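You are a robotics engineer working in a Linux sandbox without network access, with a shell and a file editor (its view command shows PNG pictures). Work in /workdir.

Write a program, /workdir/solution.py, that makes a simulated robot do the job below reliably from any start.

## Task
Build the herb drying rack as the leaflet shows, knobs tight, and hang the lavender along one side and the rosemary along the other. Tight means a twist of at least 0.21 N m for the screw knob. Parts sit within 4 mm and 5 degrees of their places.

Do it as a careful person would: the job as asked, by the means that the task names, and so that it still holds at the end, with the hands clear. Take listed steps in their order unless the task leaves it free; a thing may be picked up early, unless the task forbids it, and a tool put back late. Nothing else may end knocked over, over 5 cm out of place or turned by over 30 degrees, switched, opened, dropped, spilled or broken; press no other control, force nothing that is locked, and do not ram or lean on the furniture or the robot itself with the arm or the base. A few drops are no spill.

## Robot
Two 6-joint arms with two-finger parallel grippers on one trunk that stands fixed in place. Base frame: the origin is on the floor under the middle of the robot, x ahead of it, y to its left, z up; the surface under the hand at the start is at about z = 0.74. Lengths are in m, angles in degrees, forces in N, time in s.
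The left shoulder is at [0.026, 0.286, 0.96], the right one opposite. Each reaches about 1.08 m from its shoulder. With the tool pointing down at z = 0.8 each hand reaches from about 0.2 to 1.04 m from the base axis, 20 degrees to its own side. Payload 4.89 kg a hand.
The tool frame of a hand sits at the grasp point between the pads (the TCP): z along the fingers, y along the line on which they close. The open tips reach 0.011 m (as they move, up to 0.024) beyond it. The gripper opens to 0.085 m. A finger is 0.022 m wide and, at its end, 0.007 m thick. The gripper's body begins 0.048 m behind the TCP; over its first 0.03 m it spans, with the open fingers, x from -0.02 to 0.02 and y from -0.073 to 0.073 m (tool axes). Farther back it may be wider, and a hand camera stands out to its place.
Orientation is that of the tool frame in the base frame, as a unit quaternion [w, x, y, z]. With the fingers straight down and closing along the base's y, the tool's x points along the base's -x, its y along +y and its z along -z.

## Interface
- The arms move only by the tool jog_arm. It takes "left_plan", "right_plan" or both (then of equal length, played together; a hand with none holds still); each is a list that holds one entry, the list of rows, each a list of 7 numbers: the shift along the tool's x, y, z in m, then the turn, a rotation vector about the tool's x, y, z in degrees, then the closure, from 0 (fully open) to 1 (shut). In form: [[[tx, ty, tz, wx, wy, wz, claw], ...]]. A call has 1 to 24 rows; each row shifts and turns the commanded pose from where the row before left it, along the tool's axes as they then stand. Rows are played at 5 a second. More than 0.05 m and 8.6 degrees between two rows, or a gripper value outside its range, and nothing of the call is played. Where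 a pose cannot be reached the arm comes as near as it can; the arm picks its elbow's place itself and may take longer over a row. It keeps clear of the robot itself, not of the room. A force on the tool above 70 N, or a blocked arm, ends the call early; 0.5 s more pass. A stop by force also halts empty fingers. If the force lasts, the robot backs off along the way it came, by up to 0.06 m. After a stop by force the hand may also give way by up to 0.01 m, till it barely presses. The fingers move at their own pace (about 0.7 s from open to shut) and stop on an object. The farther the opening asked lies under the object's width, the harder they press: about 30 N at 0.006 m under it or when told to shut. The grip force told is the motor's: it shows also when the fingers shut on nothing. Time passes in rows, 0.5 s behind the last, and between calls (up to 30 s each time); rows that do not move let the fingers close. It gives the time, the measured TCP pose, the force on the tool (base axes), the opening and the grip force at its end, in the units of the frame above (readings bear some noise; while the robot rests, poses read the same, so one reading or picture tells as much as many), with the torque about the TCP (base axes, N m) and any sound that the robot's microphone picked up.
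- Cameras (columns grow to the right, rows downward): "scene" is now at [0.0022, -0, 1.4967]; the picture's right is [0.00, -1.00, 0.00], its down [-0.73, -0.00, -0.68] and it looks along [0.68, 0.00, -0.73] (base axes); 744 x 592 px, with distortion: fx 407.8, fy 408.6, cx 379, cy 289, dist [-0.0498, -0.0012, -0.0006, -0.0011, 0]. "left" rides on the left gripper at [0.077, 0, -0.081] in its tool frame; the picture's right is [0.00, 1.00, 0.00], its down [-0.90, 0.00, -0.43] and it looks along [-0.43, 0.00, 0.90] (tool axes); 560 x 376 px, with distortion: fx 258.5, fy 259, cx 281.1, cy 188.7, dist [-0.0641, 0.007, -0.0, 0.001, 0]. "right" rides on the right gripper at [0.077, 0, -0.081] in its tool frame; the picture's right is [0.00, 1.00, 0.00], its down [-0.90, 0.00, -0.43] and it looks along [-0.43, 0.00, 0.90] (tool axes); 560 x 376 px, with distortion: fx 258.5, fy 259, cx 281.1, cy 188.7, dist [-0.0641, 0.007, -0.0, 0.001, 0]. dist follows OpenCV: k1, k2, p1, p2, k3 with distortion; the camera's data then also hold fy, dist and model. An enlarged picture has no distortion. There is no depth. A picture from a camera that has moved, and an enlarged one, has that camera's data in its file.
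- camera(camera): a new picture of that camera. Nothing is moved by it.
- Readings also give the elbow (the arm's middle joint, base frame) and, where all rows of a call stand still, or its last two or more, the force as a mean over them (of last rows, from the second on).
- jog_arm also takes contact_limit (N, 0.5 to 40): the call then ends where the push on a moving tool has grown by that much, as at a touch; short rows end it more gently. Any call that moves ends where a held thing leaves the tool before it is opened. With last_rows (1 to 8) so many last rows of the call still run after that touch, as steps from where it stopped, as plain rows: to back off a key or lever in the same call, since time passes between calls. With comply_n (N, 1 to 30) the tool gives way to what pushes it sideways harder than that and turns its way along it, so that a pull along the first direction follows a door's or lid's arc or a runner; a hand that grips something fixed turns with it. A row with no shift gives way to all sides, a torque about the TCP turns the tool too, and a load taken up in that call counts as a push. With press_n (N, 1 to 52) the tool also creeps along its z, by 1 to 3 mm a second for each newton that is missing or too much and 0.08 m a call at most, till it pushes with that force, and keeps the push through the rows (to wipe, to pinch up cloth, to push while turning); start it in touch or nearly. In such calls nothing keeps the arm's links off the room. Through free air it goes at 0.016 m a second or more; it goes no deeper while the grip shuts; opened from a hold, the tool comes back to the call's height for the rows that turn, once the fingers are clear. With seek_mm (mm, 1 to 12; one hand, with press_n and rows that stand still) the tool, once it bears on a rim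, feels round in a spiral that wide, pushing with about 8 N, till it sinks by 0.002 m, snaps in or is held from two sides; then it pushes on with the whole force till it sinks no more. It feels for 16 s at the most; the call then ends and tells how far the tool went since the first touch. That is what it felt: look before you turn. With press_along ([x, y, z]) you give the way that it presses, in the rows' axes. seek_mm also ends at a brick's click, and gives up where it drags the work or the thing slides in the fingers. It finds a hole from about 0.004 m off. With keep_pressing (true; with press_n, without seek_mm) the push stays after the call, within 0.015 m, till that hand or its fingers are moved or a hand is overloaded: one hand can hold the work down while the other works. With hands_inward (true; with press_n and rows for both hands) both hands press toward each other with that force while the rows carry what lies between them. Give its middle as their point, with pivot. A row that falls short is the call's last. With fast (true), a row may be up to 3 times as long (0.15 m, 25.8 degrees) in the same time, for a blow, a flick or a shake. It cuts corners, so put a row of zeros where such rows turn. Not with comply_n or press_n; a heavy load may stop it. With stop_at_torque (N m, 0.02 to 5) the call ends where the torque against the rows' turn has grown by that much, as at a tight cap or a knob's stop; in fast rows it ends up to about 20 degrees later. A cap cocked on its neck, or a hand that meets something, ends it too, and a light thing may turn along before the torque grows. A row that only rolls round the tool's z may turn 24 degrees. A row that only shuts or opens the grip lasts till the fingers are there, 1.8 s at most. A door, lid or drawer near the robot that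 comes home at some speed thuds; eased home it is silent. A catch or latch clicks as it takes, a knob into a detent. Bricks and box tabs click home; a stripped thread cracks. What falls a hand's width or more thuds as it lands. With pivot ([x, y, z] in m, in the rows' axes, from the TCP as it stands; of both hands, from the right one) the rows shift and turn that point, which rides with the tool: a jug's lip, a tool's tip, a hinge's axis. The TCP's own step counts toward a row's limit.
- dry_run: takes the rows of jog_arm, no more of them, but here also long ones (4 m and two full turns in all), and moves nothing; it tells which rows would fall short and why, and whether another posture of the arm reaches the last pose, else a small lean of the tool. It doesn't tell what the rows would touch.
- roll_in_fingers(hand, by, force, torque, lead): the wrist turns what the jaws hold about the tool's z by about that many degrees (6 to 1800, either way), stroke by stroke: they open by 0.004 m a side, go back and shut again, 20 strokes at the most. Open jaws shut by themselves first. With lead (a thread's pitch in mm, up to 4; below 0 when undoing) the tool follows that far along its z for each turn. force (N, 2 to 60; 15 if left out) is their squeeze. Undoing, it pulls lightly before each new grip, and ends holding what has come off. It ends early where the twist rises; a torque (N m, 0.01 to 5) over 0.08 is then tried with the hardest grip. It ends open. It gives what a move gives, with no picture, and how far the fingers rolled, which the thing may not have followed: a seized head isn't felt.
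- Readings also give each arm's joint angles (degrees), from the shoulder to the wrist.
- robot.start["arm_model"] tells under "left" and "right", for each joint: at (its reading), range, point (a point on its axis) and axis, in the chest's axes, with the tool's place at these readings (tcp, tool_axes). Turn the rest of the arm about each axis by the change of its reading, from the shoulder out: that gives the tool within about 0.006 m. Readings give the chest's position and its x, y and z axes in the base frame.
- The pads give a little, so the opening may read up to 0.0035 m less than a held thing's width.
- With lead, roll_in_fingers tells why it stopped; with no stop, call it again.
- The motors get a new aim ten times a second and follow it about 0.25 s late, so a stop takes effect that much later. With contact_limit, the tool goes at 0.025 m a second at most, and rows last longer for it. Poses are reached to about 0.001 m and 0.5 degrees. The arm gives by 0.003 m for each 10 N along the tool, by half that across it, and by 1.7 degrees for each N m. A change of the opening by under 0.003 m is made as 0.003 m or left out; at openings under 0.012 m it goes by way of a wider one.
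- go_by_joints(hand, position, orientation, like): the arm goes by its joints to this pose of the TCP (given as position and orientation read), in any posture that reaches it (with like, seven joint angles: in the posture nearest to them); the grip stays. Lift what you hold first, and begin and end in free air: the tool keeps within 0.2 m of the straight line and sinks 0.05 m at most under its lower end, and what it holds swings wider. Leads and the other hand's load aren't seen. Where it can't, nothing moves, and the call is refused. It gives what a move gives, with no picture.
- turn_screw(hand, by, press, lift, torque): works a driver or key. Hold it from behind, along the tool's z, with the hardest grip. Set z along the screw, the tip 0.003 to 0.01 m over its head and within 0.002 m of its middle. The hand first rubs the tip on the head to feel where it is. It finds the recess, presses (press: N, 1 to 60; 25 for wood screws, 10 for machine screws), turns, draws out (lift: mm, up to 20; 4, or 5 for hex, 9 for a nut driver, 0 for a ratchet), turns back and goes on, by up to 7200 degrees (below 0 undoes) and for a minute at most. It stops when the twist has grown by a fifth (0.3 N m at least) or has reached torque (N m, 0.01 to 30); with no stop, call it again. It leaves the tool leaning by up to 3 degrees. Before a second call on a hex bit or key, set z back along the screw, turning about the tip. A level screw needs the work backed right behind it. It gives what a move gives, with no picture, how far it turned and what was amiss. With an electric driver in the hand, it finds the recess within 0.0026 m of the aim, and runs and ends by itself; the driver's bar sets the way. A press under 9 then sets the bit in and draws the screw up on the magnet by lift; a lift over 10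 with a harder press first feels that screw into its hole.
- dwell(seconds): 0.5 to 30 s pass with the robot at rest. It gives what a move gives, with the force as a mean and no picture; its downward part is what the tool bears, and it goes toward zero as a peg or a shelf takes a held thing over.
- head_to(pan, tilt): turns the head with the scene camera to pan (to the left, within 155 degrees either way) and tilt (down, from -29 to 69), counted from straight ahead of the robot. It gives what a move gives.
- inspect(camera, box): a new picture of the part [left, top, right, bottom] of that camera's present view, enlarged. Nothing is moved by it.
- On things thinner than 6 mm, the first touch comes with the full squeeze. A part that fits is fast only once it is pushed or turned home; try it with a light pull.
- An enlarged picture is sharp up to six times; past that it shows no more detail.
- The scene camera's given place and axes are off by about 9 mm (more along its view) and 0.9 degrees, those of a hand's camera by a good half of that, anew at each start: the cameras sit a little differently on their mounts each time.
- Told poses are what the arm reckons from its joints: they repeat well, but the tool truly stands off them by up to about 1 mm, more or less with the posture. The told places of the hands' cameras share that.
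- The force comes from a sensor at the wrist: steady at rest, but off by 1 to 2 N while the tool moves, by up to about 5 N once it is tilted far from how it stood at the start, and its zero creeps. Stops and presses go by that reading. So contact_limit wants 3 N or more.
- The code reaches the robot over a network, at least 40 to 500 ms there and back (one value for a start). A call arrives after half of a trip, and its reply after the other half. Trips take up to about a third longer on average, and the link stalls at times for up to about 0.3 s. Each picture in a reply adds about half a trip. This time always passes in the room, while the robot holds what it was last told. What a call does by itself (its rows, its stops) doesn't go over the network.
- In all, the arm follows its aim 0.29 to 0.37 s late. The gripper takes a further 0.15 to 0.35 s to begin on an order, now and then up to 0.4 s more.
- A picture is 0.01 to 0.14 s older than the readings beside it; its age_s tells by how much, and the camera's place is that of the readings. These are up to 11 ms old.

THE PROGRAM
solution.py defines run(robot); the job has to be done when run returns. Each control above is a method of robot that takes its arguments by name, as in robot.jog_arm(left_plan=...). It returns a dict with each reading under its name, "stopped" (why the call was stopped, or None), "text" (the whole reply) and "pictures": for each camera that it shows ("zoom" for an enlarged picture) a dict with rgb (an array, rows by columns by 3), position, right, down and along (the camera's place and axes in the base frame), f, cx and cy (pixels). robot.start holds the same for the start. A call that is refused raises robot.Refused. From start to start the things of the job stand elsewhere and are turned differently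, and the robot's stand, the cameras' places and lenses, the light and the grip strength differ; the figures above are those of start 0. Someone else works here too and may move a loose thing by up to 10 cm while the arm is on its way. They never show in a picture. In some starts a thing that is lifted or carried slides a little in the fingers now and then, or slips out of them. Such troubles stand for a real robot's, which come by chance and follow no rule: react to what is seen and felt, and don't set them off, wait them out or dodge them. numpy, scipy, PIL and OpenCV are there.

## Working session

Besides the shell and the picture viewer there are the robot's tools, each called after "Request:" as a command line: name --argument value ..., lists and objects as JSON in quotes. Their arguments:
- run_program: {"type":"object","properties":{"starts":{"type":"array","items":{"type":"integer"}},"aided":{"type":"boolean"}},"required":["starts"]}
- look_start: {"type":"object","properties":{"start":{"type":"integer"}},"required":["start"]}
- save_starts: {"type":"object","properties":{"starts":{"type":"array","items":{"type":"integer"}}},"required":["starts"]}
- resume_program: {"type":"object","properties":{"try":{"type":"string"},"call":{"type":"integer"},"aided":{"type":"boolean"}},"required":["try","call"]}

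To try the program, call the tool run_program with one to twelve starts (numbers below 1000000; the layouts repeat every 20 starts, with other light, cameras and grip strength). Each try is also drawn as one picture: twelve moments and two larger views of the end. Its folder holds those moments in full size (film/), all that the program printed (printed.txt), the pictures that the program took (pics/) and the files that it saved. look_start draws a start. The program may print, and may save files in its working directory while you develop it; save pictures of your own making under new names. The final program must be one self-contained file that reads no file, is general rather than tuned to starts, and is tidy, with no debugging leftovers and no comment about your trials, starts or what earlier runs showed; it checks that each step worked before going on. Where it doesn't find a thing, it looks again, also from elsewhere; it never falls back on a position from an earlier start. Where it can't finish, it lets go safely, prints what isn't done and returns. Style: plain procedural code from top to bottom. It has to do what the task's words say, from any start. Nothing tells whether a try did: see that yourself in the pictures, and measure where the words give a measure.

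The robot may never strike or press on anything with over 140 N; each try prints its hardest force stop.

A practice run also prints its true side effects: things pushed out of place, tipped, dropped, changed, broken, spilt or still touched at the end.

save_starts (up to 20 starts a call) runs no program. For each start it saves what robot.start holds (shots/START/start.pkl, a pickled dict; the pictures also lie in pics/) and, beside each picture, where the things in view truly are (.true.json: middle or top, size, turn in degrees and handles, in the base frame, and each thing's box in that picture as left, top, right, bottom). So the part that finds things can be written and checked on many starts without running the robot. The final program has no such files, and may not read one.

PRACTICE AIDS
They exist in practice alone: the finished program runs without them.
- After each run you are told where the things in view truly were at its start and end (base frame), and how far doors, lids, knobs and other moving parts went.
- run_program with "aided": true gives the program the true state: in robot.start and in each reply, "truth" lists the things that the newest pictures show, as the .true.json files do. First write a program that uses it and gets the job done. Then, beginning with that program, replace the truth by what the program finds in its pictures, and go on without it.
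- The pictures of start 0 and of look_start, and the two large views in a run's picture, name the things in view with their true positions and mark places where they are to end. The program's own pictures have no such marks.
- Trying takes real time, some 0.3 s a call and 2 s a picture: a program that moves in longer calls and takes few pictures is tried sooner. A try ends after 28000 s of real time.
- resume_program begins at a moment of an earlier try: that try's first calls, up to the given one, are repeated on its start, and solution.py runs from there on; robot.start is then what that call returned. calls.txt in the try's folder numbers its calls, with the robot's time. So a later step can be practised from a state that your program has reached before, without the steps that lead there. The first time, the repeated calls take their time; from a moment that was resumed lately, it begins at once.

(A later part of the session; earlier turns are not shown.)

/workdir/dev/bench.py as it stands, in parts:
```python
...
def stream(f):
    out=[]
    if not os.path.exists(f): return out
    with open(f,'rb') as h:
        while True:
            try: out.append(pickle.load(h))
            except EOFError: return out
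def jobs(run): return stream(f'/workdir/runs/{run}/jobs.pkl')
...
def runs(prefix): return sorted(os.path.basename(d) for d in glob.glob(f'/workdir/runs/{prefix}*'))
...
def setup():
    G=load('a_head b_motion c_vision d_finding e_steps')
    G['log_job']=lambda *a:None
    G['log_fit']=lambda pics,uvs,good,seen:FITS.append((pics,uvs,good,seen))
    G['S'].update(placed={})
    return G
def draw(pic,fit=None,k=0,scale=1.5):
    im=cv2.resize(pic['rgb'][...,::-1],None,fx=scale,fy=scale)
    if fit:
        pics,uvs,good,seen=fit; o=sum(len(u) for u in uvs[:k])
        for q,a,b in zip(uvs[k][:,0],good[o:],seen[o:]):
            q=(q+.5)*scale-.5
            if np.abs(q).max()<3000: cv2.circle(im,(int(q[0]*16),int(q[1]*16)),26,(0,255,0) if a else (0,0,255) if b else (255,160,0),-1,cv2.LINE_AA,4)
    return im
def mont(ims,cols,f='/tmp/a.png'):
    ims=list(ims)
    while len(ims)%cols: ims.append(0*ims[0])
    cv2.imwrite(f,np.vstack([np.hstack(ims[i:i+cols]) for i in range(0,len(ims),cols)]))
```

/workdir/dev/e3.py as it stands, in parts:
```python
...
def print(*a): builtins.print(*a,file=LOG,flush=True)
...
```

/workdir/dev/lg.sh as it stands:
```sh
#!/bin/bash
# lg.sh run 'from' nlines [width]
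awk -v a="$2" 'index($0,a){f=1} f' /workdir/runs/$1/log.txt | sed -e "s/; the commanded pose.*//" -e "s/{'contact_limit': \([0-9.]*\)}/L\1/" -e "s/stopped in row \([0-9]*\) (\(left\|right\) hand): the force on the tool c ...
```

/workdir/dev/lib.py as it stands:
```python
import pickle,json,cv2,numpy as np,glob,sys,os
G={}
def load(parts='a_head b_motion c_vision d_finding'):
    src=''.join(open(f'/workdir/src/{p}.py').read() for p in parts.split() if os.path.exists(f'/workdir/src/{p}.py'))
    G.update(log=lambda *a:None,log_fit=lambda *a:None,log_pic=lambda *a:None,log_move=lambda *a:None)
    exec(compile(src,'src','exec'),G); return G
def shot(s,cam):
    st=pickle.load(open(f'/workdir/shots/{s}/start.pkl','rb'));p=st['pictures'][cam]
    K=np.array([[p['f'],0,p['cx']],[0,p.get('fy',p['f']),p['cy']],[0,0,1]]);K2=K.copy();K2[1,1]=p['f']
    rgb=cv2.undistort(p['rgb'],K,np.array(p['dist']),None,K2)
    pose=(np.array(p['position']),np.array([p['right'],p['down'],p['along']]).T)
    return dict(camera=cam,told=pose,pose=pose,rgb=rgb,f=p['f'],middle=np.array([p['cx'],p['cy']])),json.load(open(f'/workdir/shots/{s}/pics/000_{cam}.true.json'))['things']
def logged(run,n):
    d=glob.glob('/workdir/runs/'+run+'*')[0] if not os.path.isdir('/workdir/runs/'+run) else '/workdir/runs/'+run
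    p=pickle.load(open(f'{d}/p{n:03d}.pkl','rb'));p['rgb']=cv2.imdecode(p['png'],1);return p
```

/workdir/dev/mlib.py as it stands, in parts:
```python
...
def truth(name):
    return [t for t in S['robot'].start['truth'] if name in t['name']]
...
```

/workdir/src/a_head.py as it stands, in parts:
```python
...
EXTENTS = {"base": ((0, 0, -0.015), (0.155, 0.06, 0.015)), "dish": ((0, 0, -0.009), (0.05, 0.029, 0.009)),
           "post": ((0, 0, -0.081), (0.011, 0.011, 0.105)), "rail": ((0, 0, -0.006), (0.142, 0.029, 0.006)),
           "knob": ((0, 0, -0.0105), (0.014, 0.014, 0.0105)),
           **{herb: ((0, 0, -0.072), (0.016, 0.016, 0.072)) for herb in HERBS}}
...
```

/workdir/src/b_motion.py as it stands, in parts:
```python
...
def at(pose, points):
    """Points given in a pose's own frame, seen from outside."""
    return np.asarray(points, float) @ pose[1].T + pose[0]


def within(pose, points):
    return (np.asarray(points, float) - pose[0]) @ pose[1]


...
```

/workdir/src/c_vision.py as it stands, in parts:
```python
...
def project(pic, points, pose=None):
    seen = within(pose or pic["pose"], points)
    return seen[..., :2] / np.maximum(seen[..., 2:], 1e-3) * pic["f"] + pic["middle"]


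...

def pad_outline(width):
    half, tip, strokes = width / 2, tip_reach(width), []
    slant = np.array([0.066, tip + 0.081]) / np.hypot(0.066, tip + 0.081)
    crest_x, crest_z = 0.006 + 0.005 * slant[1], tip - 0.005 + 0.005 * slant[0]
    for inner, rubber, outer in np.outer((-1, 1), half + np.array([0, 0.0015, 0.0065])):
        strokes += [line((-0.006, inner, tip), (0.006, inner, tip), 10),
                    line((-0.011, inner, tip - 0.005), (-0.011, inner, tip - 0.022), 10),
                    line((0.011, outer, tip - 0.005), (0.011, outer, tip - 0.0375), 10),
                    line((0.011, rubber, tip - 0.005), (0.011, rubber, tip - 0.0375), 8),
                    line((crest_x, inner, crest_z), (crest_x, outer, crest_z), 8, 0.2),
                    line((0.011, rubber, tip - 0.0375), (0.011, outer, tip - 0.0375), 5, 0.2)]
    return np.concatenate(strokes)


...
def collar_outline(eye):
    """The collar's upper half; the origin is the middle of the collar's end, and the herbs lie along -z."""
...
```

```bash
cd /workdir/dev; cat > t16.py <<'E'
from bench import *
np.set_printoptions(suppress=True,linewidth=200)
for r in runs(sys.argv[1]):
    known=[];T=stream(f'/workdir/runs/{r}/truth.pkl');out=[]
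    for n,t,things in T:
        for th in things:
            if 'centre' not in th: continue
            c=np.array(th['centre']);k=th['name']
            d=[(np.linalg.norm(c-o),c-o) for kk,o in known if kk==k]
            if n>1 and d and min(x[0] for x in d)>0.003 and (c[2]<0.765 or ('post' in k and c[2]<0.8495)):
                out.append(f"{n}:{k.split()[-1] if 'bunch' not in k else k[:3]}{(min(d,key=lambda x:x[0])[1]*1e3).round().astype(int)}")
            if not d or min(x[0] for x in d)>0.003: known.append((k,c))
    print(r[-7:],' '.join(out[:9]))
E
python3 t16.py 014; cd ..; dev/lg.sh 014_start49 '== lavender (-1, 0.0345) 0' 48 180 | tail -32
```

```text
start41 
start42 18:post[  94  -28 -120] 22:post[ 2  0 10] 23:post[ 4  0 -1] 25:post[ 5 -1  0] 26:post[ 5 -2 -1]
start43 8:dish[ 20 -23   0] 9:dish[10  1  0] 9:dish[6 0 0]
start44 7:base[  0 119   0] 23:post[ 93   0 -97]
start46 7:base[-109   19    0]
start47 
start48 7:base[-1 98  0] 19:post[ 73 -11 -62]
start49 
start50 8:base[-59   0   0] 21:post[  99   -8 -122] 25:post[ 2  0 10] 26:post[ 4  1 -1] 27:post[ 8 -2 -1]
start51 18:post[  93  -19 -121] 22:post[0 0 9] 24:post[ 4  0 -1] 26:post[ 3 -1  0] 27:post[ 2 -2 -1] 29:post[ 5  1 -1] 30:post[-9  0 17] 30:post[18 -4 -2]
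start52 19:post[  99   -3 -113] 59:post[-3  0 -1] 63:post[-3 -1  4] 71:post[-1 -2  2] 84:post[-2 -2 -1]
start53 19:post[  92   12 -104]
pic 65 left f=577
FIT [64, 65] collar sup=0.72 m=19 at=[ 568.9 -177.1 1023.6] yaw=0.0 d=[-0.5 0.4 2.1] [ 0. -0. 0.] err=[-0.1 -4. -3.3] tilt=45
 t=796 l p=[ 569. -166.3 1033.4] z=[ -0.2 -40.4] yaw=-0.1 F=[3.3, -0.5, 0.1] w=31.2 g=0 L4.0 
 t=798 l p=[ 569. -165.9 1033.7] z=[ -0.3 -40.6] yaw=-0.0 F=[2.8, -0.5, 2.7] w=17.9 g=12 
 t=800 r p=[ 569.1 -200.4 1018.6] z=[ 0.1 40.5] yaw=89.9 F=[-0.2, 0.8, -1.8] w=31.5 g=0 
 t=801 r p=[ 568.1 -284.8 1103.7] z=[ 0.1 40.5] yaw=89.9 F=[0.3, 0.8, -2.4] w=31.5 g=0 
 t=807 l p=[576.7 -15.3 983.2] z=[ 0.2 -0. ] yaw=81.8 F=[0.7, 0.2, 0.0] w=17.9 g=11 
pic 66 left f=520
FIT [66] bunch sup=0.80 m=12 at=[576.7 -13.7 960.8] yaw=81.9 d=[ 1.8 0.3 -7.4] [-0.1 -0. -0. ] err=[ 0.1 0.2 -6.2] tilt=1
FIT [66] rail sup=0.17 m=1 at=[618.7 35.6 943.4] yaw=-8.0 d=[-0.2 0. -0. ] [ 0. -0. -0.] err=[-0.4 -0.4 -0.6] tilt=0
 t=809 l p=[578.7 -2.7 990.8] z=[ 0. -0.] yaw=81.9 F=[0.5, 0.2, -0.4] w=17.9 g=12 
 t=810 l p=[581.9 20.1 990.3] z=[ 0. -0.] yaw=81.9 F=[-0.8, 0.2, -0.6] w=14.1 g=0 L3.0 ['stopped in row 6 (left hand): the held thing left the tool
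 t=812 l p=[576.3 -16.7 990.8] z=[ 0. -0.] yaw=81.9 F=[-0.2, 0.4, 0.0] w=14.1 g=0 
TROUBLE the lavender does not go into its slot
== lavender (-1, 0.0345) 1 811.9
 t=814 l p=[576.4 -16.6 990.7] z=[ 0.2 -0. ] yaw=81.9 F=[-0.4, 0.4, 0.1] w=30.0 g=0 
 t=818 r p=[ 599.8 -256.3 851.7] z=[ 0.2 -0.2] yaw=-0.5 F=[0.7, 0.2, 1.0] w=31.5 g=0 
pic 67 right f=231
spot lavender [[0.677, 0.603, -0.313, 180.0]]
FIT [67] bunch sup=0.76 m=21 at=[ 601. -312.4 751.8] yaw=179.6 d=[-1.1 -1.1 -1.7] [-0.4 0.5 -0. ] err=[-2.9 0.1 -1.1] tilt=93
 t=820 r p=[ 601.2 -312.2 851.8] z=[ 0.2 -0.2] yaw=-0.5 F=[1.0, 0.5, 0.9] w=31.5 g=0 
pic 68 right f=231
spot lavender [[0.648, 0.604, -0.312, 180.0]]
FIT [68] bunch sup=0.84 m=23 at=[ 600.2 -312. 751.3] yaw=179.8 d=[-1.7 -0.4 -3.2] [-0.2 0.8 -0. ] err=[-3.7 0.2 -2. ] tilt=93
 t=824 r p=[ 578.6 -311.9 797. ] z=[-2.3 0.1] yaw=-0.4 F=[0.4, 0.2, 1.0] w=31.5 g=0 
pic 69 right f=538
FIT [68, 69] bunch sup=0.88 m=23 at=[ 601.1 -311.7 751. ] yaw=179.7 d=[-0.2 -0.3 0.8] [-0.1 -0. -0. ] err=[-2.9 0.6 -2.2] tilt=93
 t=826 r p=[ 578.8 -312.5 769.4] z=[-2.3 0.1] yaw=-0.4 F=[0.6, 0.6, 0.7] w=31.5 g=0 L4.0 
 t=828 r p=[ 578.8 -312.5 769.3] z=[-2.3 0.1] yaw=-0.4 F=[0.6, 0.6, 0.9] w=17.9 g=9 
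 t=830 r p=[ 578.3 -312. 839.2] z=[-2.2 0.1] yaw=-0.4 F=[0.7, 0.2, 0.0] w=17.9 g=9 
 t=834 r p=[ 569.4 -200.3 1019.1] z=[-0.1 40.4] yaw=90.0 F=[-0.1, 0.3, -2.6] w=17.9 g=9 
 t=839 l p=[ 635. -139.8 1054.6] z=[ 0.1 -40.4] yaw=-0.0 F=[3.2, -0.8, 0.0] w=39.9 g=0 
```

```bash
cd /workdir; dev/lg.sh 014_start49 '== lavender (-1, 0.0345) 1' 400 160 | grep -v "^pic" | sed -n '20,52p'; tail -8 runs/014_start49/log.txt | cut -c1-200; python3 dev/ov.py /workdir/runs/014_start49 3 50 51 66 72 73 74
```

```text
 t=846 l p=[ 569.7 -165.7 1034.1] z=[ 0.1 -40.4] yaw=-0.2 F=[3.6, 0.3, 0.3] w=17.5 g=12 
 t=848 r p=[ 569.4 -200.5 1018.9] z=[-0.1 40.4] yaw=90.0 F=[-0.3, 0.3, -2.3] w=31.5 g=0 
 t=850 r p=[ 569.5 -285. 1103.7] z=[-0.1 40.4] yaw=90.0 F=[-0.2, 0.9, -2.6] w=31.5 g=0 
 t=855 l p=[576.6 -14.3 983.4] z=[ 0.2 -0.1] yaw=81.9 F=[0.2, -0.1, -0.4] w=17.9 g=12 
FIT [72] bunch sup=0.79 m=10 at=[576.7 -14.2 968.8] yaw=82.0 d=[0.4 0.2 0.6] [ 0.2 -0. -0. ] err=[-0.2 -0.3 -4.2] tilt=0
FIT [72] rail sup=0.00 m=1 at=[618.9 35.6 943.4] yaw=-8.0 d=[0. 0. 0.] [0. 0. 0.] err=[-0.2 -0.4 -0.6] tilt=0
 t=857 l p=[579.5 -1.8 981.8] z=[ 0. -0.] yaw=81.9 F=[0.2, -0.3, -0.1] w=17.9 g=12 
 t=859 l p=[581. 9.4 982.7] z=[ 0. -0.] yaw=82.0 F=[0.4, -1.0, -0.7] w=17.9 g=12 L3.0 ['TOUCH5
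 t=860 l p=[576.7 -15.7 982.3] z=[ 0. -0.] yaw=82.0 F=[-0.2, 0.7, -0.7] w=17.9 g=12 
TROUBLE the lavender does not go into its slot
== lavender (-1, 0.0345) 2 860.1
 t=862 l p=[576.7 -15.7 982.2] z=[-0.5 -0. ] yaw=82.0 F=[0.4, 0.4, -1.0] w=17.9 g=12 
FIT [73] bunch sup=0.89 m=15 at=[576.6 -16.2 968.2] yaw=82.0 d=[-0.3 0.1 1. ] [0. 0. 0.] err=[ 0.2 3.8 -3.8] tilt=4
FIT [73] rail sup=0.00 m=1 at=[618.9 35.6 943.4] yaw=-8.0 d=[0. 0. 0.] [0. 0. 0.] err=[-0.2 -1.4 -0.6] tilt=0
 t=864 l p=[579.4 -0.7 981.7] z=[-0.3 -0.1] yaw=82.0 F=[0.5, -0.4, -0.6] w=17.9 g=13 
 t=865 l p=[581.2 11.5 982.5] z=[ 0.2 -0.1] yaw=82.0 F=[0.0, -1.2, -0.7] w=17.5 g=13 L3.0 ['TOUCH5
 t=867 l p=[576.6 -15.2 981.9] z=[-0.1 0.1] yaw=82.0 F=[0.8, 0.6, -1.1] w=17.5 g=12 
TROUBLE the lavender does not go into its slot
== lavender (-1, 0.0345) 3 866.9
 t=868 l p=[577.7 -14.9 981.9] z=[-0.1 0.1] yaw=82.0 F=[0.4, 0.6, -1.0] w=17.5 g=12 
FIT [74] bunch sup=0.81 m=14 at=[577.2 -14.6 966.8] yaw=82.0 d=[ 0.3 0.1 -0.4] [ 0.1 -0. -0. ] err=[-0.2 5.6 -5.2] tilt=5
FIT [74] rail sup=0.00 m=1 at=[618.9 35.6 943.4] yaw=-8.0 d=[0. 0. 0.] [0. 0. 0.] err=[-0.2 -2.4 -0.6] tilt=0
 t=870 l p=[578.6 -1.3 983.5] z=[-0.2 0.2] yaw=82.0 F=[-0.1, 0.2, -0.9] w=17.5 g=12 
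 t=872 l p=[580. 11.6 984.1] z=[0.2 0. ] yaw=82.0 F=[0.0, -1.0, -1.0] w=17.5 g=12 L3.0 ['TOUCH5
 t=874 l p=[577.3 -15.6 982.6] z=[-0.3 0.1] yaw=82.1 F=[0.3, 0.4, -0.8] w=17.5 g=13 
TROUBLE the lavender does not go into its slot
== lavender (-1, 0.0345) 4 873.5
 t=875 l p=[577.5 -15.2 983.6] z=[0.2 0. ] yaw=82.1 F=[0.7, -0.2, -0.5] w=17.5 g=12 
FIT [75] bunch sup=0.81 m=10 at=[577.4 -14.8 968.3] yaw=82.1 d=[ 0.3 0.1 -0.5] [ 0. -0. -0.] err=[ 0.7 6.3 -5.7] tilt=5
FIT [75] rail sup=0.00 m=1 at=[618.9 35.6 943.4] yaw=-8.0 d=[0. 0. 0.] [0. 0. 0.] err=[-0.2 -2.4 -0.6] tilt=0
 t=877 l p=[578.9 -0.9 984.5] z=[0.3 0.1] yaw=82.0 F=[0.6, -0.3, -0.1] w=17.5 g=12 
 t=879 l p=[580.7 12.2 984.1] z=[ 0.3 -0.1] yaw=82.1 F=[0.3, -0.9, -0.7] w=17.5 g=12 L3.0 ['TOUCH5
 t=880 l p=[577.2 -15.3 983.2] z=[-0.1 0. ] yaw=82.1 F=[0.2, 0.5, 0.0] w=17.5 g=12 
  t=914 l p=[577.  -14.7 983.4] z=[0.1 0.3] yaw=81.9 F=[0.1, 0.7, -0.8] w=17.5 g=12  
TROUBLE the lavender does not go into its slot
FAILED a lavender could not be put in its place
  t=917 l p=[ 526.6  189.  1038.3] z=[ 0.1 -0.1] yaw=22.3 F=[0.5, 0.2, -0.1] w=13.7 g=0  ['heard: thud', 'stopped in row 11 (left hand): the held thing left the tool; the commanded pose is now the mea
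TROUBLE the left hand was stopped: stopped in row 11 (left hand): the held thing left the tool; the commanded pose is now the measured one
  t=918 l p=[ 526.9  189.1 1038.3] z=[0.1 0. ] yaw=22.4 F=[0.4, -0.1, -0.1] w=29.6 g=0  
  t=923 l p=[ 399.9  499.5 1150.2] z=[-0.3 -0. ] yaw=0.2 F=[0.3, 0.6, -0.8] w=29.6 g=0  
  t=923 r p=[ 399.3 -499.3 1149.1] z=[0.2 0.2] yaw=0.1 F=[1.3, 0.6, -0.1] w=31.5 g=0  
```

View /tmp/a.png

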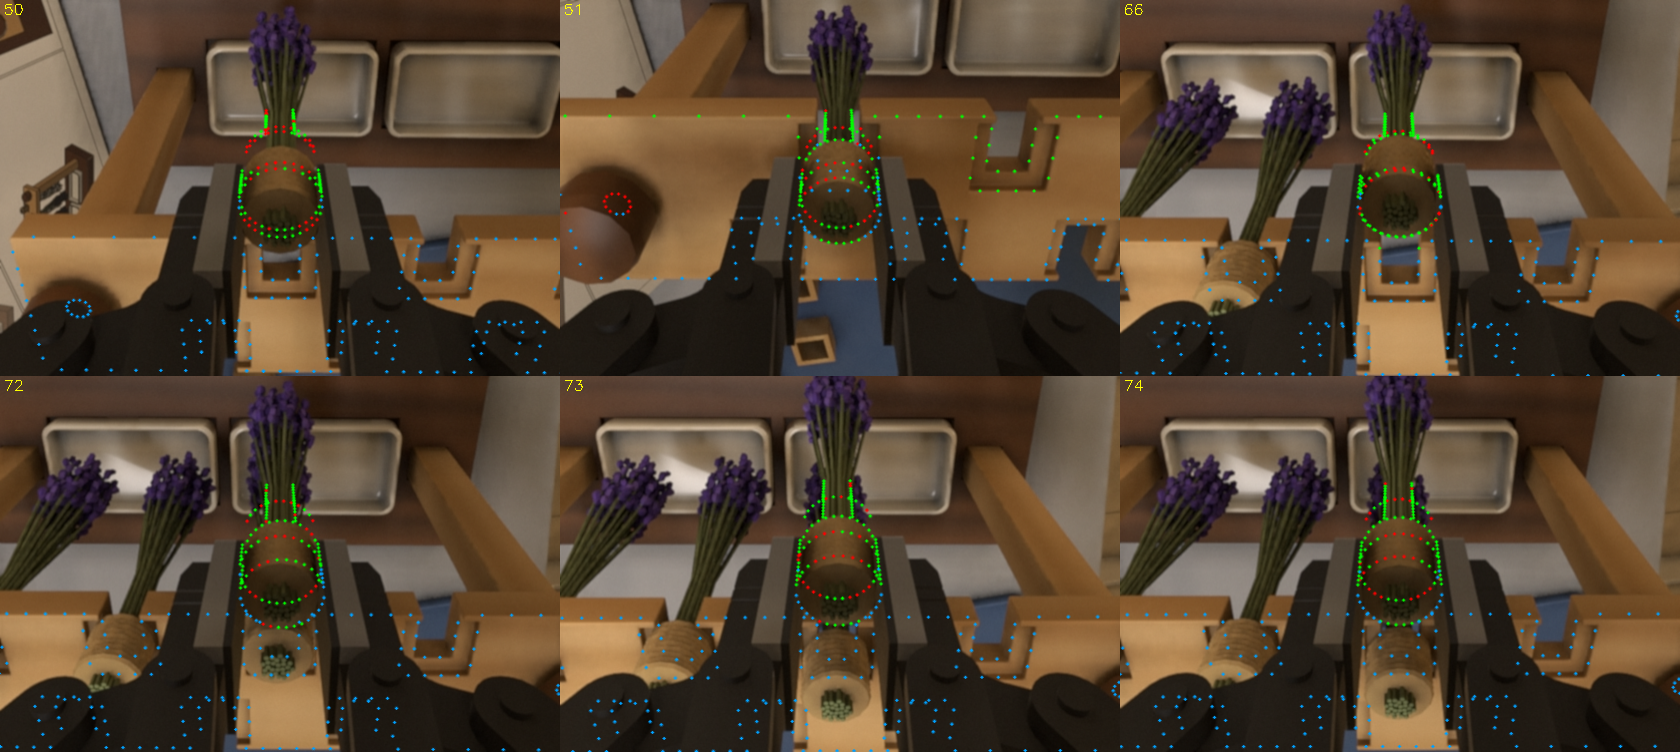

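```bash
cd /workdir; for d in runs/*; do [ -f $d/log.txt ] && awk -v d=$(basename $d) '/^==/{s=$0} /held thing left|slipped/ && !/^TROUBLE the (left|right) hand/{print d, "|", s, "|", substr(prev,1,52), "|", substr($0,1,52), (index($0,"thud")?"thud":"")} /^  t=/{prev=$0}' $d/log.txt; done | sed 's/  */ /g' | cut -c1-220
```

```text
009_start38 | | t=67 r p=[ 696.5 -152.3 771.3] z=[-2.1 -0.1] yaw= | t=69 r p=[ 696.5 -152.3 771.3] z=[-2.1 -0.1] yaw= 
010_start3 | == dish 1 0 20.4 | t=43 l p=[505.5 457.6 768.6] z=[-0.2 0.1] yaw=-90 | t=45 l p=[505.4 458.3 990.2] z=[-0.2 0.1] yaw=-90 
010_start3 | == rail 0 0 167.9 | t=177 l p=[618. 570.8 765.2] z=[-0.1 0.1] yaw=0. | t=179 l p=[617.8 570.2 997.6] z=[0.2 0.4] yaw=0.1 
010_start3 | == lavender (1, 0.0825) 0 712.4 | t=734 l p=[ 571.3 -158.4 1041.3] z=[ 0.1 -37.6] y | t=736 r p=[ 572.3 -200.2 1018.6] z=[-0.4 40.3] yaw thud
010_start3 | == lavender (1, 0.0825) 0 712.4 | t=741 l p=[686. 112.4 981.8] z=[0.1 0.3] yaw=1.4 | TROUBLE the part slipped out of the fingers 
011_start41 | == post 1 0 117.7 | t=133 l p=[745.7 350.2 919.2] z=[-0.5 -0.1] yaw=1. | t=134 l p=[745.6 349.8 958.5] z=[-0.5 -0.1] yaw=1. 
014_start46 | == post -1 0 139.9 | t=150 l p=[841.3 285.9 917.5] z=[ 0. -0.1] yaw=0. | t=151 l p=[841.2 286.1 957.9] z=[ 0. -0.1] yaw=0. 
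014_start49 | == lavender (-1, 0.0345) 0 768.4 | t=809 l p=[578.7 -2.7 990.8] z=[ 0. -0.] yaw=81.9 | t=810 l p=[581.9 20.1 990.3] z=[ 0. -0.] yaw=81.9 
014_start49 | == lavender (-1, 0.0345) 9 906.9 | t=914 l p=[577. -14.7 983.4] z=[0.1 0.3] yaw=81.9 | t=917 l p=[ 526.6 189. 1038.3] z=[ 0.1 -0.1] yaw thud
```

```bash
cd /workdir; for s in 41 46 47 49; do grep -B5 "TROUBLE the fingers met" runs/014_start$s/log.txt | grep -v "^pic" | sed -e "s/; the commanded pose.*//" -e "s/{'contact_limit': \([0-9.]*\)}/L\1/" -e "s/stopped in row \([0-9]*\) (\(left\|right\) hand): the force on the tool changed by as much as was asked/TOUCH\1/" -e 's/_outline//' -e 's/  */ /g' | cut -c1-170; done
```

```text
 t=1173 l p=[ 541.1 -149.2 1049.9] z=[ 0.2 -40.4] yaw=-0.0 F=[1.7, 0.8, -1.4] w=31.2 g=0 
FIT [112, 113] collar sup=0.78 m=20 at=[ 541.3 -181.4 1018.1] yaw=0.0 d=[ 0.2 -0.2 -3. ] [-0. -0. 0.] err=[ 0.3 -8.3 -9.8] tilt=46
 t=1176 l p=[ 541.1 -165.5 1033.6] z=[ 0.1 -40.6] yaw=0.0 F=[1.4, 2.1, -0.1] w=31.5 g=0 L4.0 ['TOUCH7 (hand on the other arm); t']
 t=1178 l p=[ 541.9 -149. 1050.4] z=[ 0.1 -40.6] yaw=0.0 F=[1.5, 0.9, -1.5] w=31.5 g=0 
TROUBLE the fingers met something on their way to the rosemary
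 t=808 l p=[ 666.1 -149.3 1049.6] z=[ -0.1 -40.4] yaw=0.1 F=[-3.2, 1.3, 1.7] w=31.2 g=0 
FIT [75, 76] collar sup=0.88 m=24 at=[ 666.1 -179.6 1019.5] yaw=0.0 d=[ 0. -0. -0.5] [ 0. -0. 0.] err=[ 1.1 -7.5 -7.5] tilt=45
 t=810 l p=[ 665.9 -166.2 1032.7] z=[ -0.1 -40.4] yaw=0.1 F=[-3.4, 2.7, 2.0] w=30.8 g=0 L4.0 ['TOUCH7 (hand on the other arm); t']
 t=811 l p=[ 666.7 -149.1 1049.7] z=[ -0. -40.4] yaw=0.1 F=[-3.4, 0.5, 0.8] w=31.2 g=0 
TROUBLE the fingers met something on their way to the rosemary
 t=764 l p=[ 574. -147.8 1049.9] z=[ -0.1 -40.4] yaw=-0.1 F=[0.6, -0.2, 2.3] w=31.2 g=0 
FIT [68, 69] collar sup=0.81 m=16 at=[ 574.2 -179.4 1016.7] yaw=-0.0 d=[ 0.2 -0.4 -3.6] [-0. 0. 0.] err=[ -0.8 -8.3 -10.2] tilt=46
 t=766 l p=[ 574.5 -165.5 1031.2] z=[ -0.1 -40.4] yaw=-0.1 F=[0.5, 0.1, 1.2] w=30.8 g=0 L4.0 ['TOUCH7 (hand on the other arm); t']
 t=768 l p=[ 574.2 -146.1 1049.5] z=[ 0. -40.5] yaw=-0.1 F=[0.5, -0.6, 1.7] w=31.2 g=0 
TROUBLE the fingers met something on their way to the lavender
--
 t=892 l p=[ 573.8 -148.4 1048.3] z=[ 0.3 -40.6] yaw=0.2 F=[0.7, -0.2, 2.0] w=30.8 g=0 
FIT [88, 89] collar sup=0.78 m=19 at=[ 573.3 -180.7 1015.8] yaw=0.0 d=[ 0.1 -0.4 -3.7] [-0. -0. 0.] err=[ -1.7 -8.6 -11.1] tilt=47
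 t=895 l p=[ 574.1 -166.1 1030.8] z=[ -0. -40.6] yaw=0.0 F=[0.6, 0.7, 3.3] w=31.2 g=0 L4.0 ['TOUCH7 (hand on the other arm); t']
 t=896 l p=[ 573.2 -147.7 1048.7] z=[ -0.1 -40.3] yaw=0.2 F=[-0.2, -0.7, 1.0] w=31.2 g=0 
TROUBLE the fingers met something on their way to the rosemary
```

```bash
cd /workdir/dev; cat > t17.py <<'E'
from bench import *
G=setup(); globals().update({k:v for k,v in G.items() if not k.startswith('__')})
np.set_printoptions(suppress=True,linewidth=200)
ims=[]
for s,a,b in ((41,112,113),(46,75,76),(47,68,69)):
    r=f'014_start{s}'
    j=[j for j in jobs(r) if j['pics']==[a,b]][0]
    pics=[logged(r,a),logged(r,b)]
    for k,p in enumerate(pics):
        uv=project(p,at(j['part'],collar_outline(within(j['part'],p['pose'][0]))))
        c=uv[:,0].mean(0).astype(int)
        im=draw(p,([p],[uv],np.ones(len(uv),bool),np.ones(len(uv),bool)),scale=2.5)
        x,y=np.clip((c*2.5).astype(int)-270,0,[1400-540,940-540]); ims.append(im[y:y+540,x:x+540])
mont(ims[::2]+ims[1::2],3)
E
python3 t17.py
```

```text
(no output)
```

View /tmp/a.png

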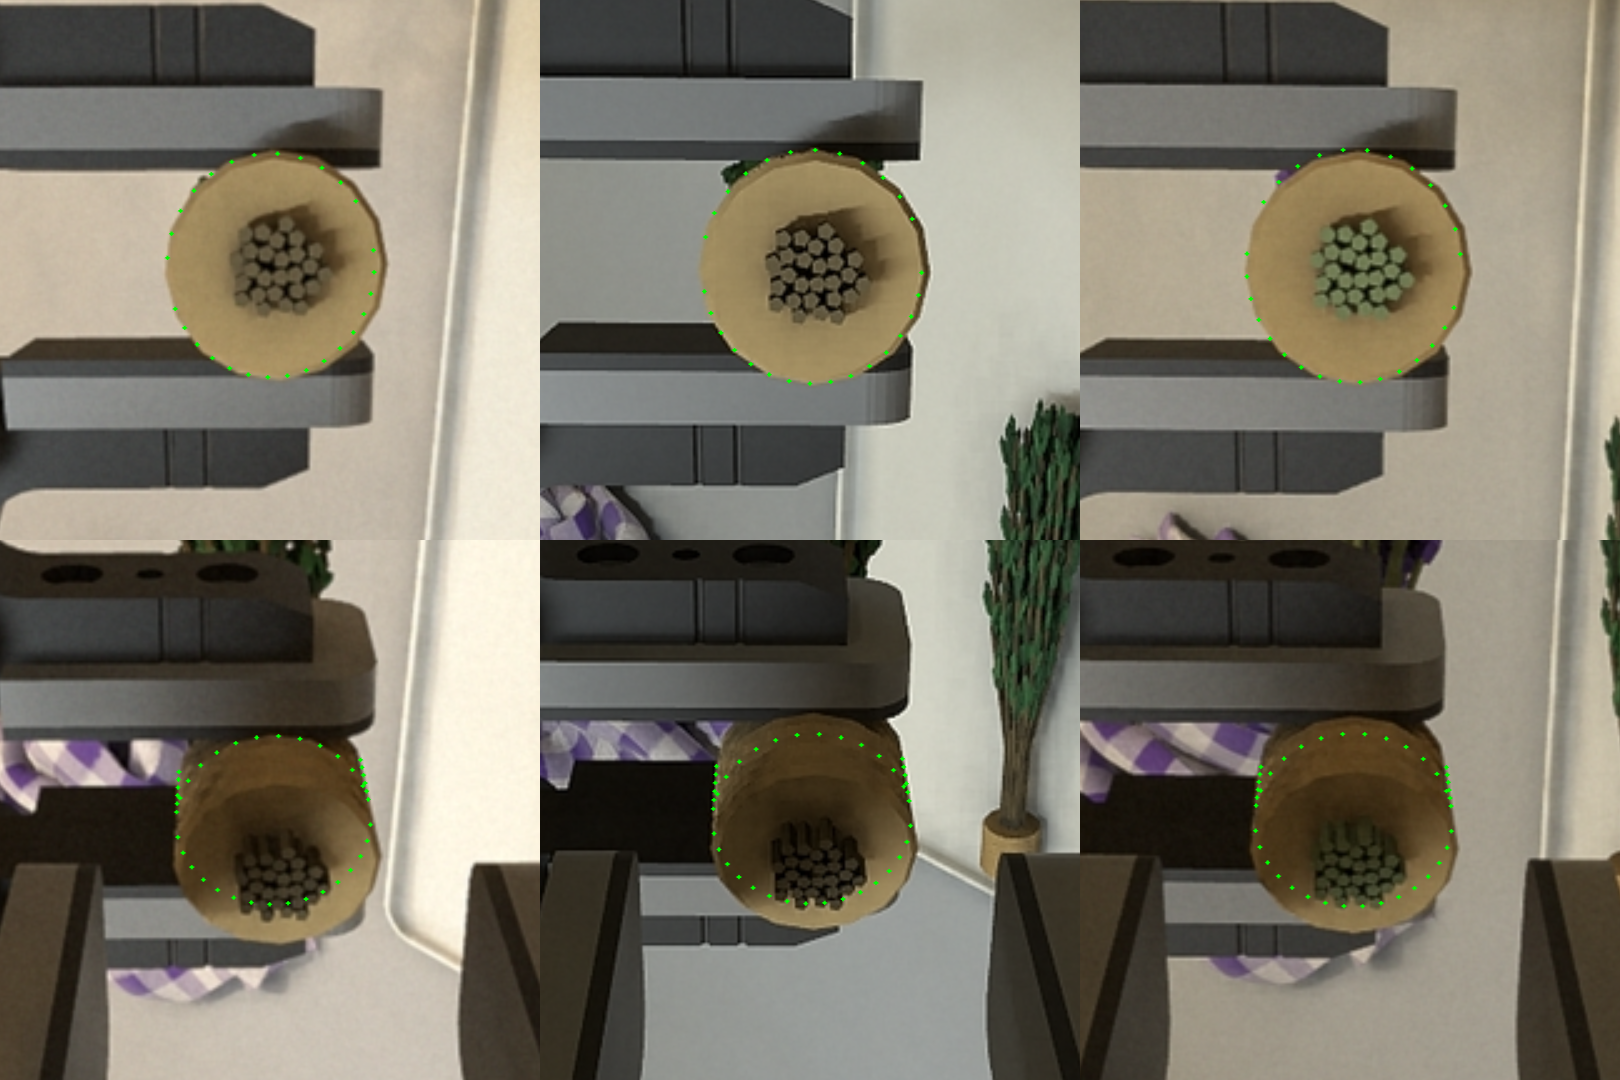

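```bash
cd /workdir/dev; cat > t18.py <<'E'
from bench import *
G=setup(); globals().update({k:v for k,v in G.items() if not k.startswith('__')})
np.set_printoptions(suppress=True,linewidth=200)
rows=[]
for r in runs('014'):
    J=jobs(r)
    for i,j in enumerate(J):
        if j['name']=='collar_outline' and len(j['starts'])==6:
            k=J[i+1]
            e=lambda p,t:1e3*(at(p,EXTENTS['lavender'][0])-t['centre'])@j['starts'][0][1]
            d=lambda p:1e3*within(j['starts'][0],p[0])
            print(r[-2:],j['pics'],'prior err',e(j['starts'][0],j['true']).round(1),'d1',d(j['part']).round(1),'d2',d(k['part']).round(1),'err2 z',e(k['part'],k['true'])[2].round(1),round(k['support'],2))
E
python3 t18.py
```

```text
41 [76] prior err [-0.3  2.9 -1.9] d1 [ 1.1 -3.1 -4.5] d2 [ 1.5 -3.1 -3.1] err2 z -5.0 0.82
41 [85] prior err [-0.7  1.6 -2.4] d1 [ 1.4 -2.2 -4.1] d2 [ 1.2 -2.2 -2.6] err2 z -5.0 0.9
41 [94] prior err [-0.1  2.1 -2.3] d1 [ 1.2 -2.5 -4.7] d2 [ 1.3 -2.5 -2.6] err2 z -4.9 0.82
41 [103] prior err [-0.6  1.7 -2.6] d1 [ 1.3 -2.2 -3.8] d2 [ 1.7 -2.4 -2.6] err2 z -5.2 0.76
41 [112] prior err [-0.9  3.9 -3.7] d1 [ 1.1 -2.7 -6.2] d2 [ 1.3 -2.8 -9.1] err2 z -12.8 0.78
41 [116] prior err [-0.6  4.1 -2.4] d1 [ 1.7 -2.6 -2.8] d2 [ 2.1 -2.7 -3.1] err2 z -5.6 0.87
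41 [124] prior err [-0.9  4.5 -2. ] d1 [ 1.2 -3.8 -4.3] d2 [ 1.1 -3.7 -2.6] err2 z -4.6 0.87
41 [132] prior err [-0.2  3.6 -2.7] d1 [ 1.3 -2.8 -4.3] d2 [ 1.1 -3.1 -2.4] err2 z -5.1 0.91
41 [140] prior err [-1.1  4.  -2.6] d1 [ 1.4 -4.  -4.5] d2 [ 1.3 -3.8 -2.6] err2 z -5.2 0.88
46 [43] prior err [ 0.5  2.2 -3.2] d1 [-0.5 -3.  -1.6] d2 [-0.3 -2.9 -2.7] err2 z -5.9 0.97
46 [51] prior err [ 0.2  1.4 -3.1] d1 [-0.3 -2.5 -2.1] d2 [-0.2 -2.4 -3.1] err2 z -6.3 0.91
46 [59] prior err [ 0.5  2.4 -2.3] d1 [ 0.  -2.8 -3.5] d2 [-0.  -2.7 -3.3] err2 z -6.3 0.82
46 [67] prior err [ 0.7  2.4 -2.4] d1 [-0.5 -3.2 -1.8] d2 [-0.5 -3.4 -1.9] err2 z -5.0 0.88
46 [75] prior err [ 0.5  2.9 -3.1] d1 [ 0.7 -2.9 -7. ] d2 [ 0.7 -2.9 -7.5] err2 z -10.6 0.88
46 [79] prior err [ 0.   3.5 -3.8] d1 [ 0.7 -2.  -6.1] d2 [ 0.8 -2.2 -7.8] err2 z -11.6 0.84
46 [87] prior err [-0.   5.5 -3.4] d1 [ 0.8 -3.4 -6.6] d2 [ 0.2 -3.2 -3.1] err2 z -6.5 0.93
46 [95] prior err [-0.4  3.8 -2.2] d1 [ 0.1 -3.6 -4.9] d2 [-0.2 -3.5 -3.1] err2 z -6.0 0.9
46 [103] prior err [-0.3  2.4 -2.1] d1 [ 0.2 -3.7 -5.3] d2 [ 0.1 -3.3 -4. ] err2 z -6.1 0.9
47 [44] prior err [-0.2  2.  -3. ] d1 [-2.1 -2.2 -2. ] d2 [-1.9 -1.7 -3.7] err2 z -6.7 0.76
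47 [52] prior err [-0.3  2.6 -2.3] d1 [-1.7 -2.5 -6. ] d2 [-1.9 -2.5 -3.6] err2 z -5.9 0.81
47 [60] prior err [-0.7  1.3 -2.9] d1 [-2.4 -1.8 -0.9] d2 [-2.1 -1.7 -3.1] err2 z -6.0 0.84
47 [68] prior err [-0.4  2.7 -3.1] d1 [-1.7 -1.6 -5.6] d2 [-1.5 -2.1 -9.2] err2 z -13.1 0.81
47 [72] prior err [-0.7  2.3 -2.3] d1 [-1.5 -2.3 -5.9] d2 [-1.6 -2.2 -4.4] err2 z -6.7 0.87
47 [80] prior err [-0.5  3.5 -3.8] d1 [-1.3 -1.8 -5.5] d2 [-2.  -1.8 -2.3] err2 z -6.0 0.84
47 [88] prior err [-0.3  4.8 -3.4] d1 [-1.5 -1.9 -6.1] d2 [-1.4 -2.3 -9.8] err2 z -14.0 0.78
47 [92] prior err [-0.8  3.6 -3.1] d1 [-1.2 -1.4 -6.2] d2 [-1.5 -1.5 -4.1] err2 z -7.2 0.85
47 [100] prior err [-0.1  3.3 -3.7] d1 [-1.7 -2.  -5.3] d2 [-1.3 -1.8 -3.7] err2 z -7.4 0.85
47 [108] prior err [-1.4  2.8 -3.8] d1 [-1.7 -1.3 -6. ] d2 [-1.8 -1.6 -7.8] err2 z -11.6 0.91
49 [48] prior err [ 0.3  3.  -1.8] d1 [ 0.6 -4.1 -5.4] d2 [ 0.1 -4.1 -2.4] err2 z -4.2 0.78
49 [56] prior err [ 0.6  3.7 -1.8] d1 [ 0.3 -4.5 -6.2] d2 [ 0.3 -4.4 -3.9] err2 z -5.7 0.79
49 [64] prior err [-0.   3.4 -2.3] d1 [ 0.4 -4.3 -5. ] d2 [-0.  -3.9 -2.9] err2 z -5.2 0.72
49 [70] prior err [-0.6  3.  -2.5] d1 [ 0.1 -3.4 -1.6] d2 [ 0.3 -3.4 -2.7] err2 z -5.2 0.84
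```

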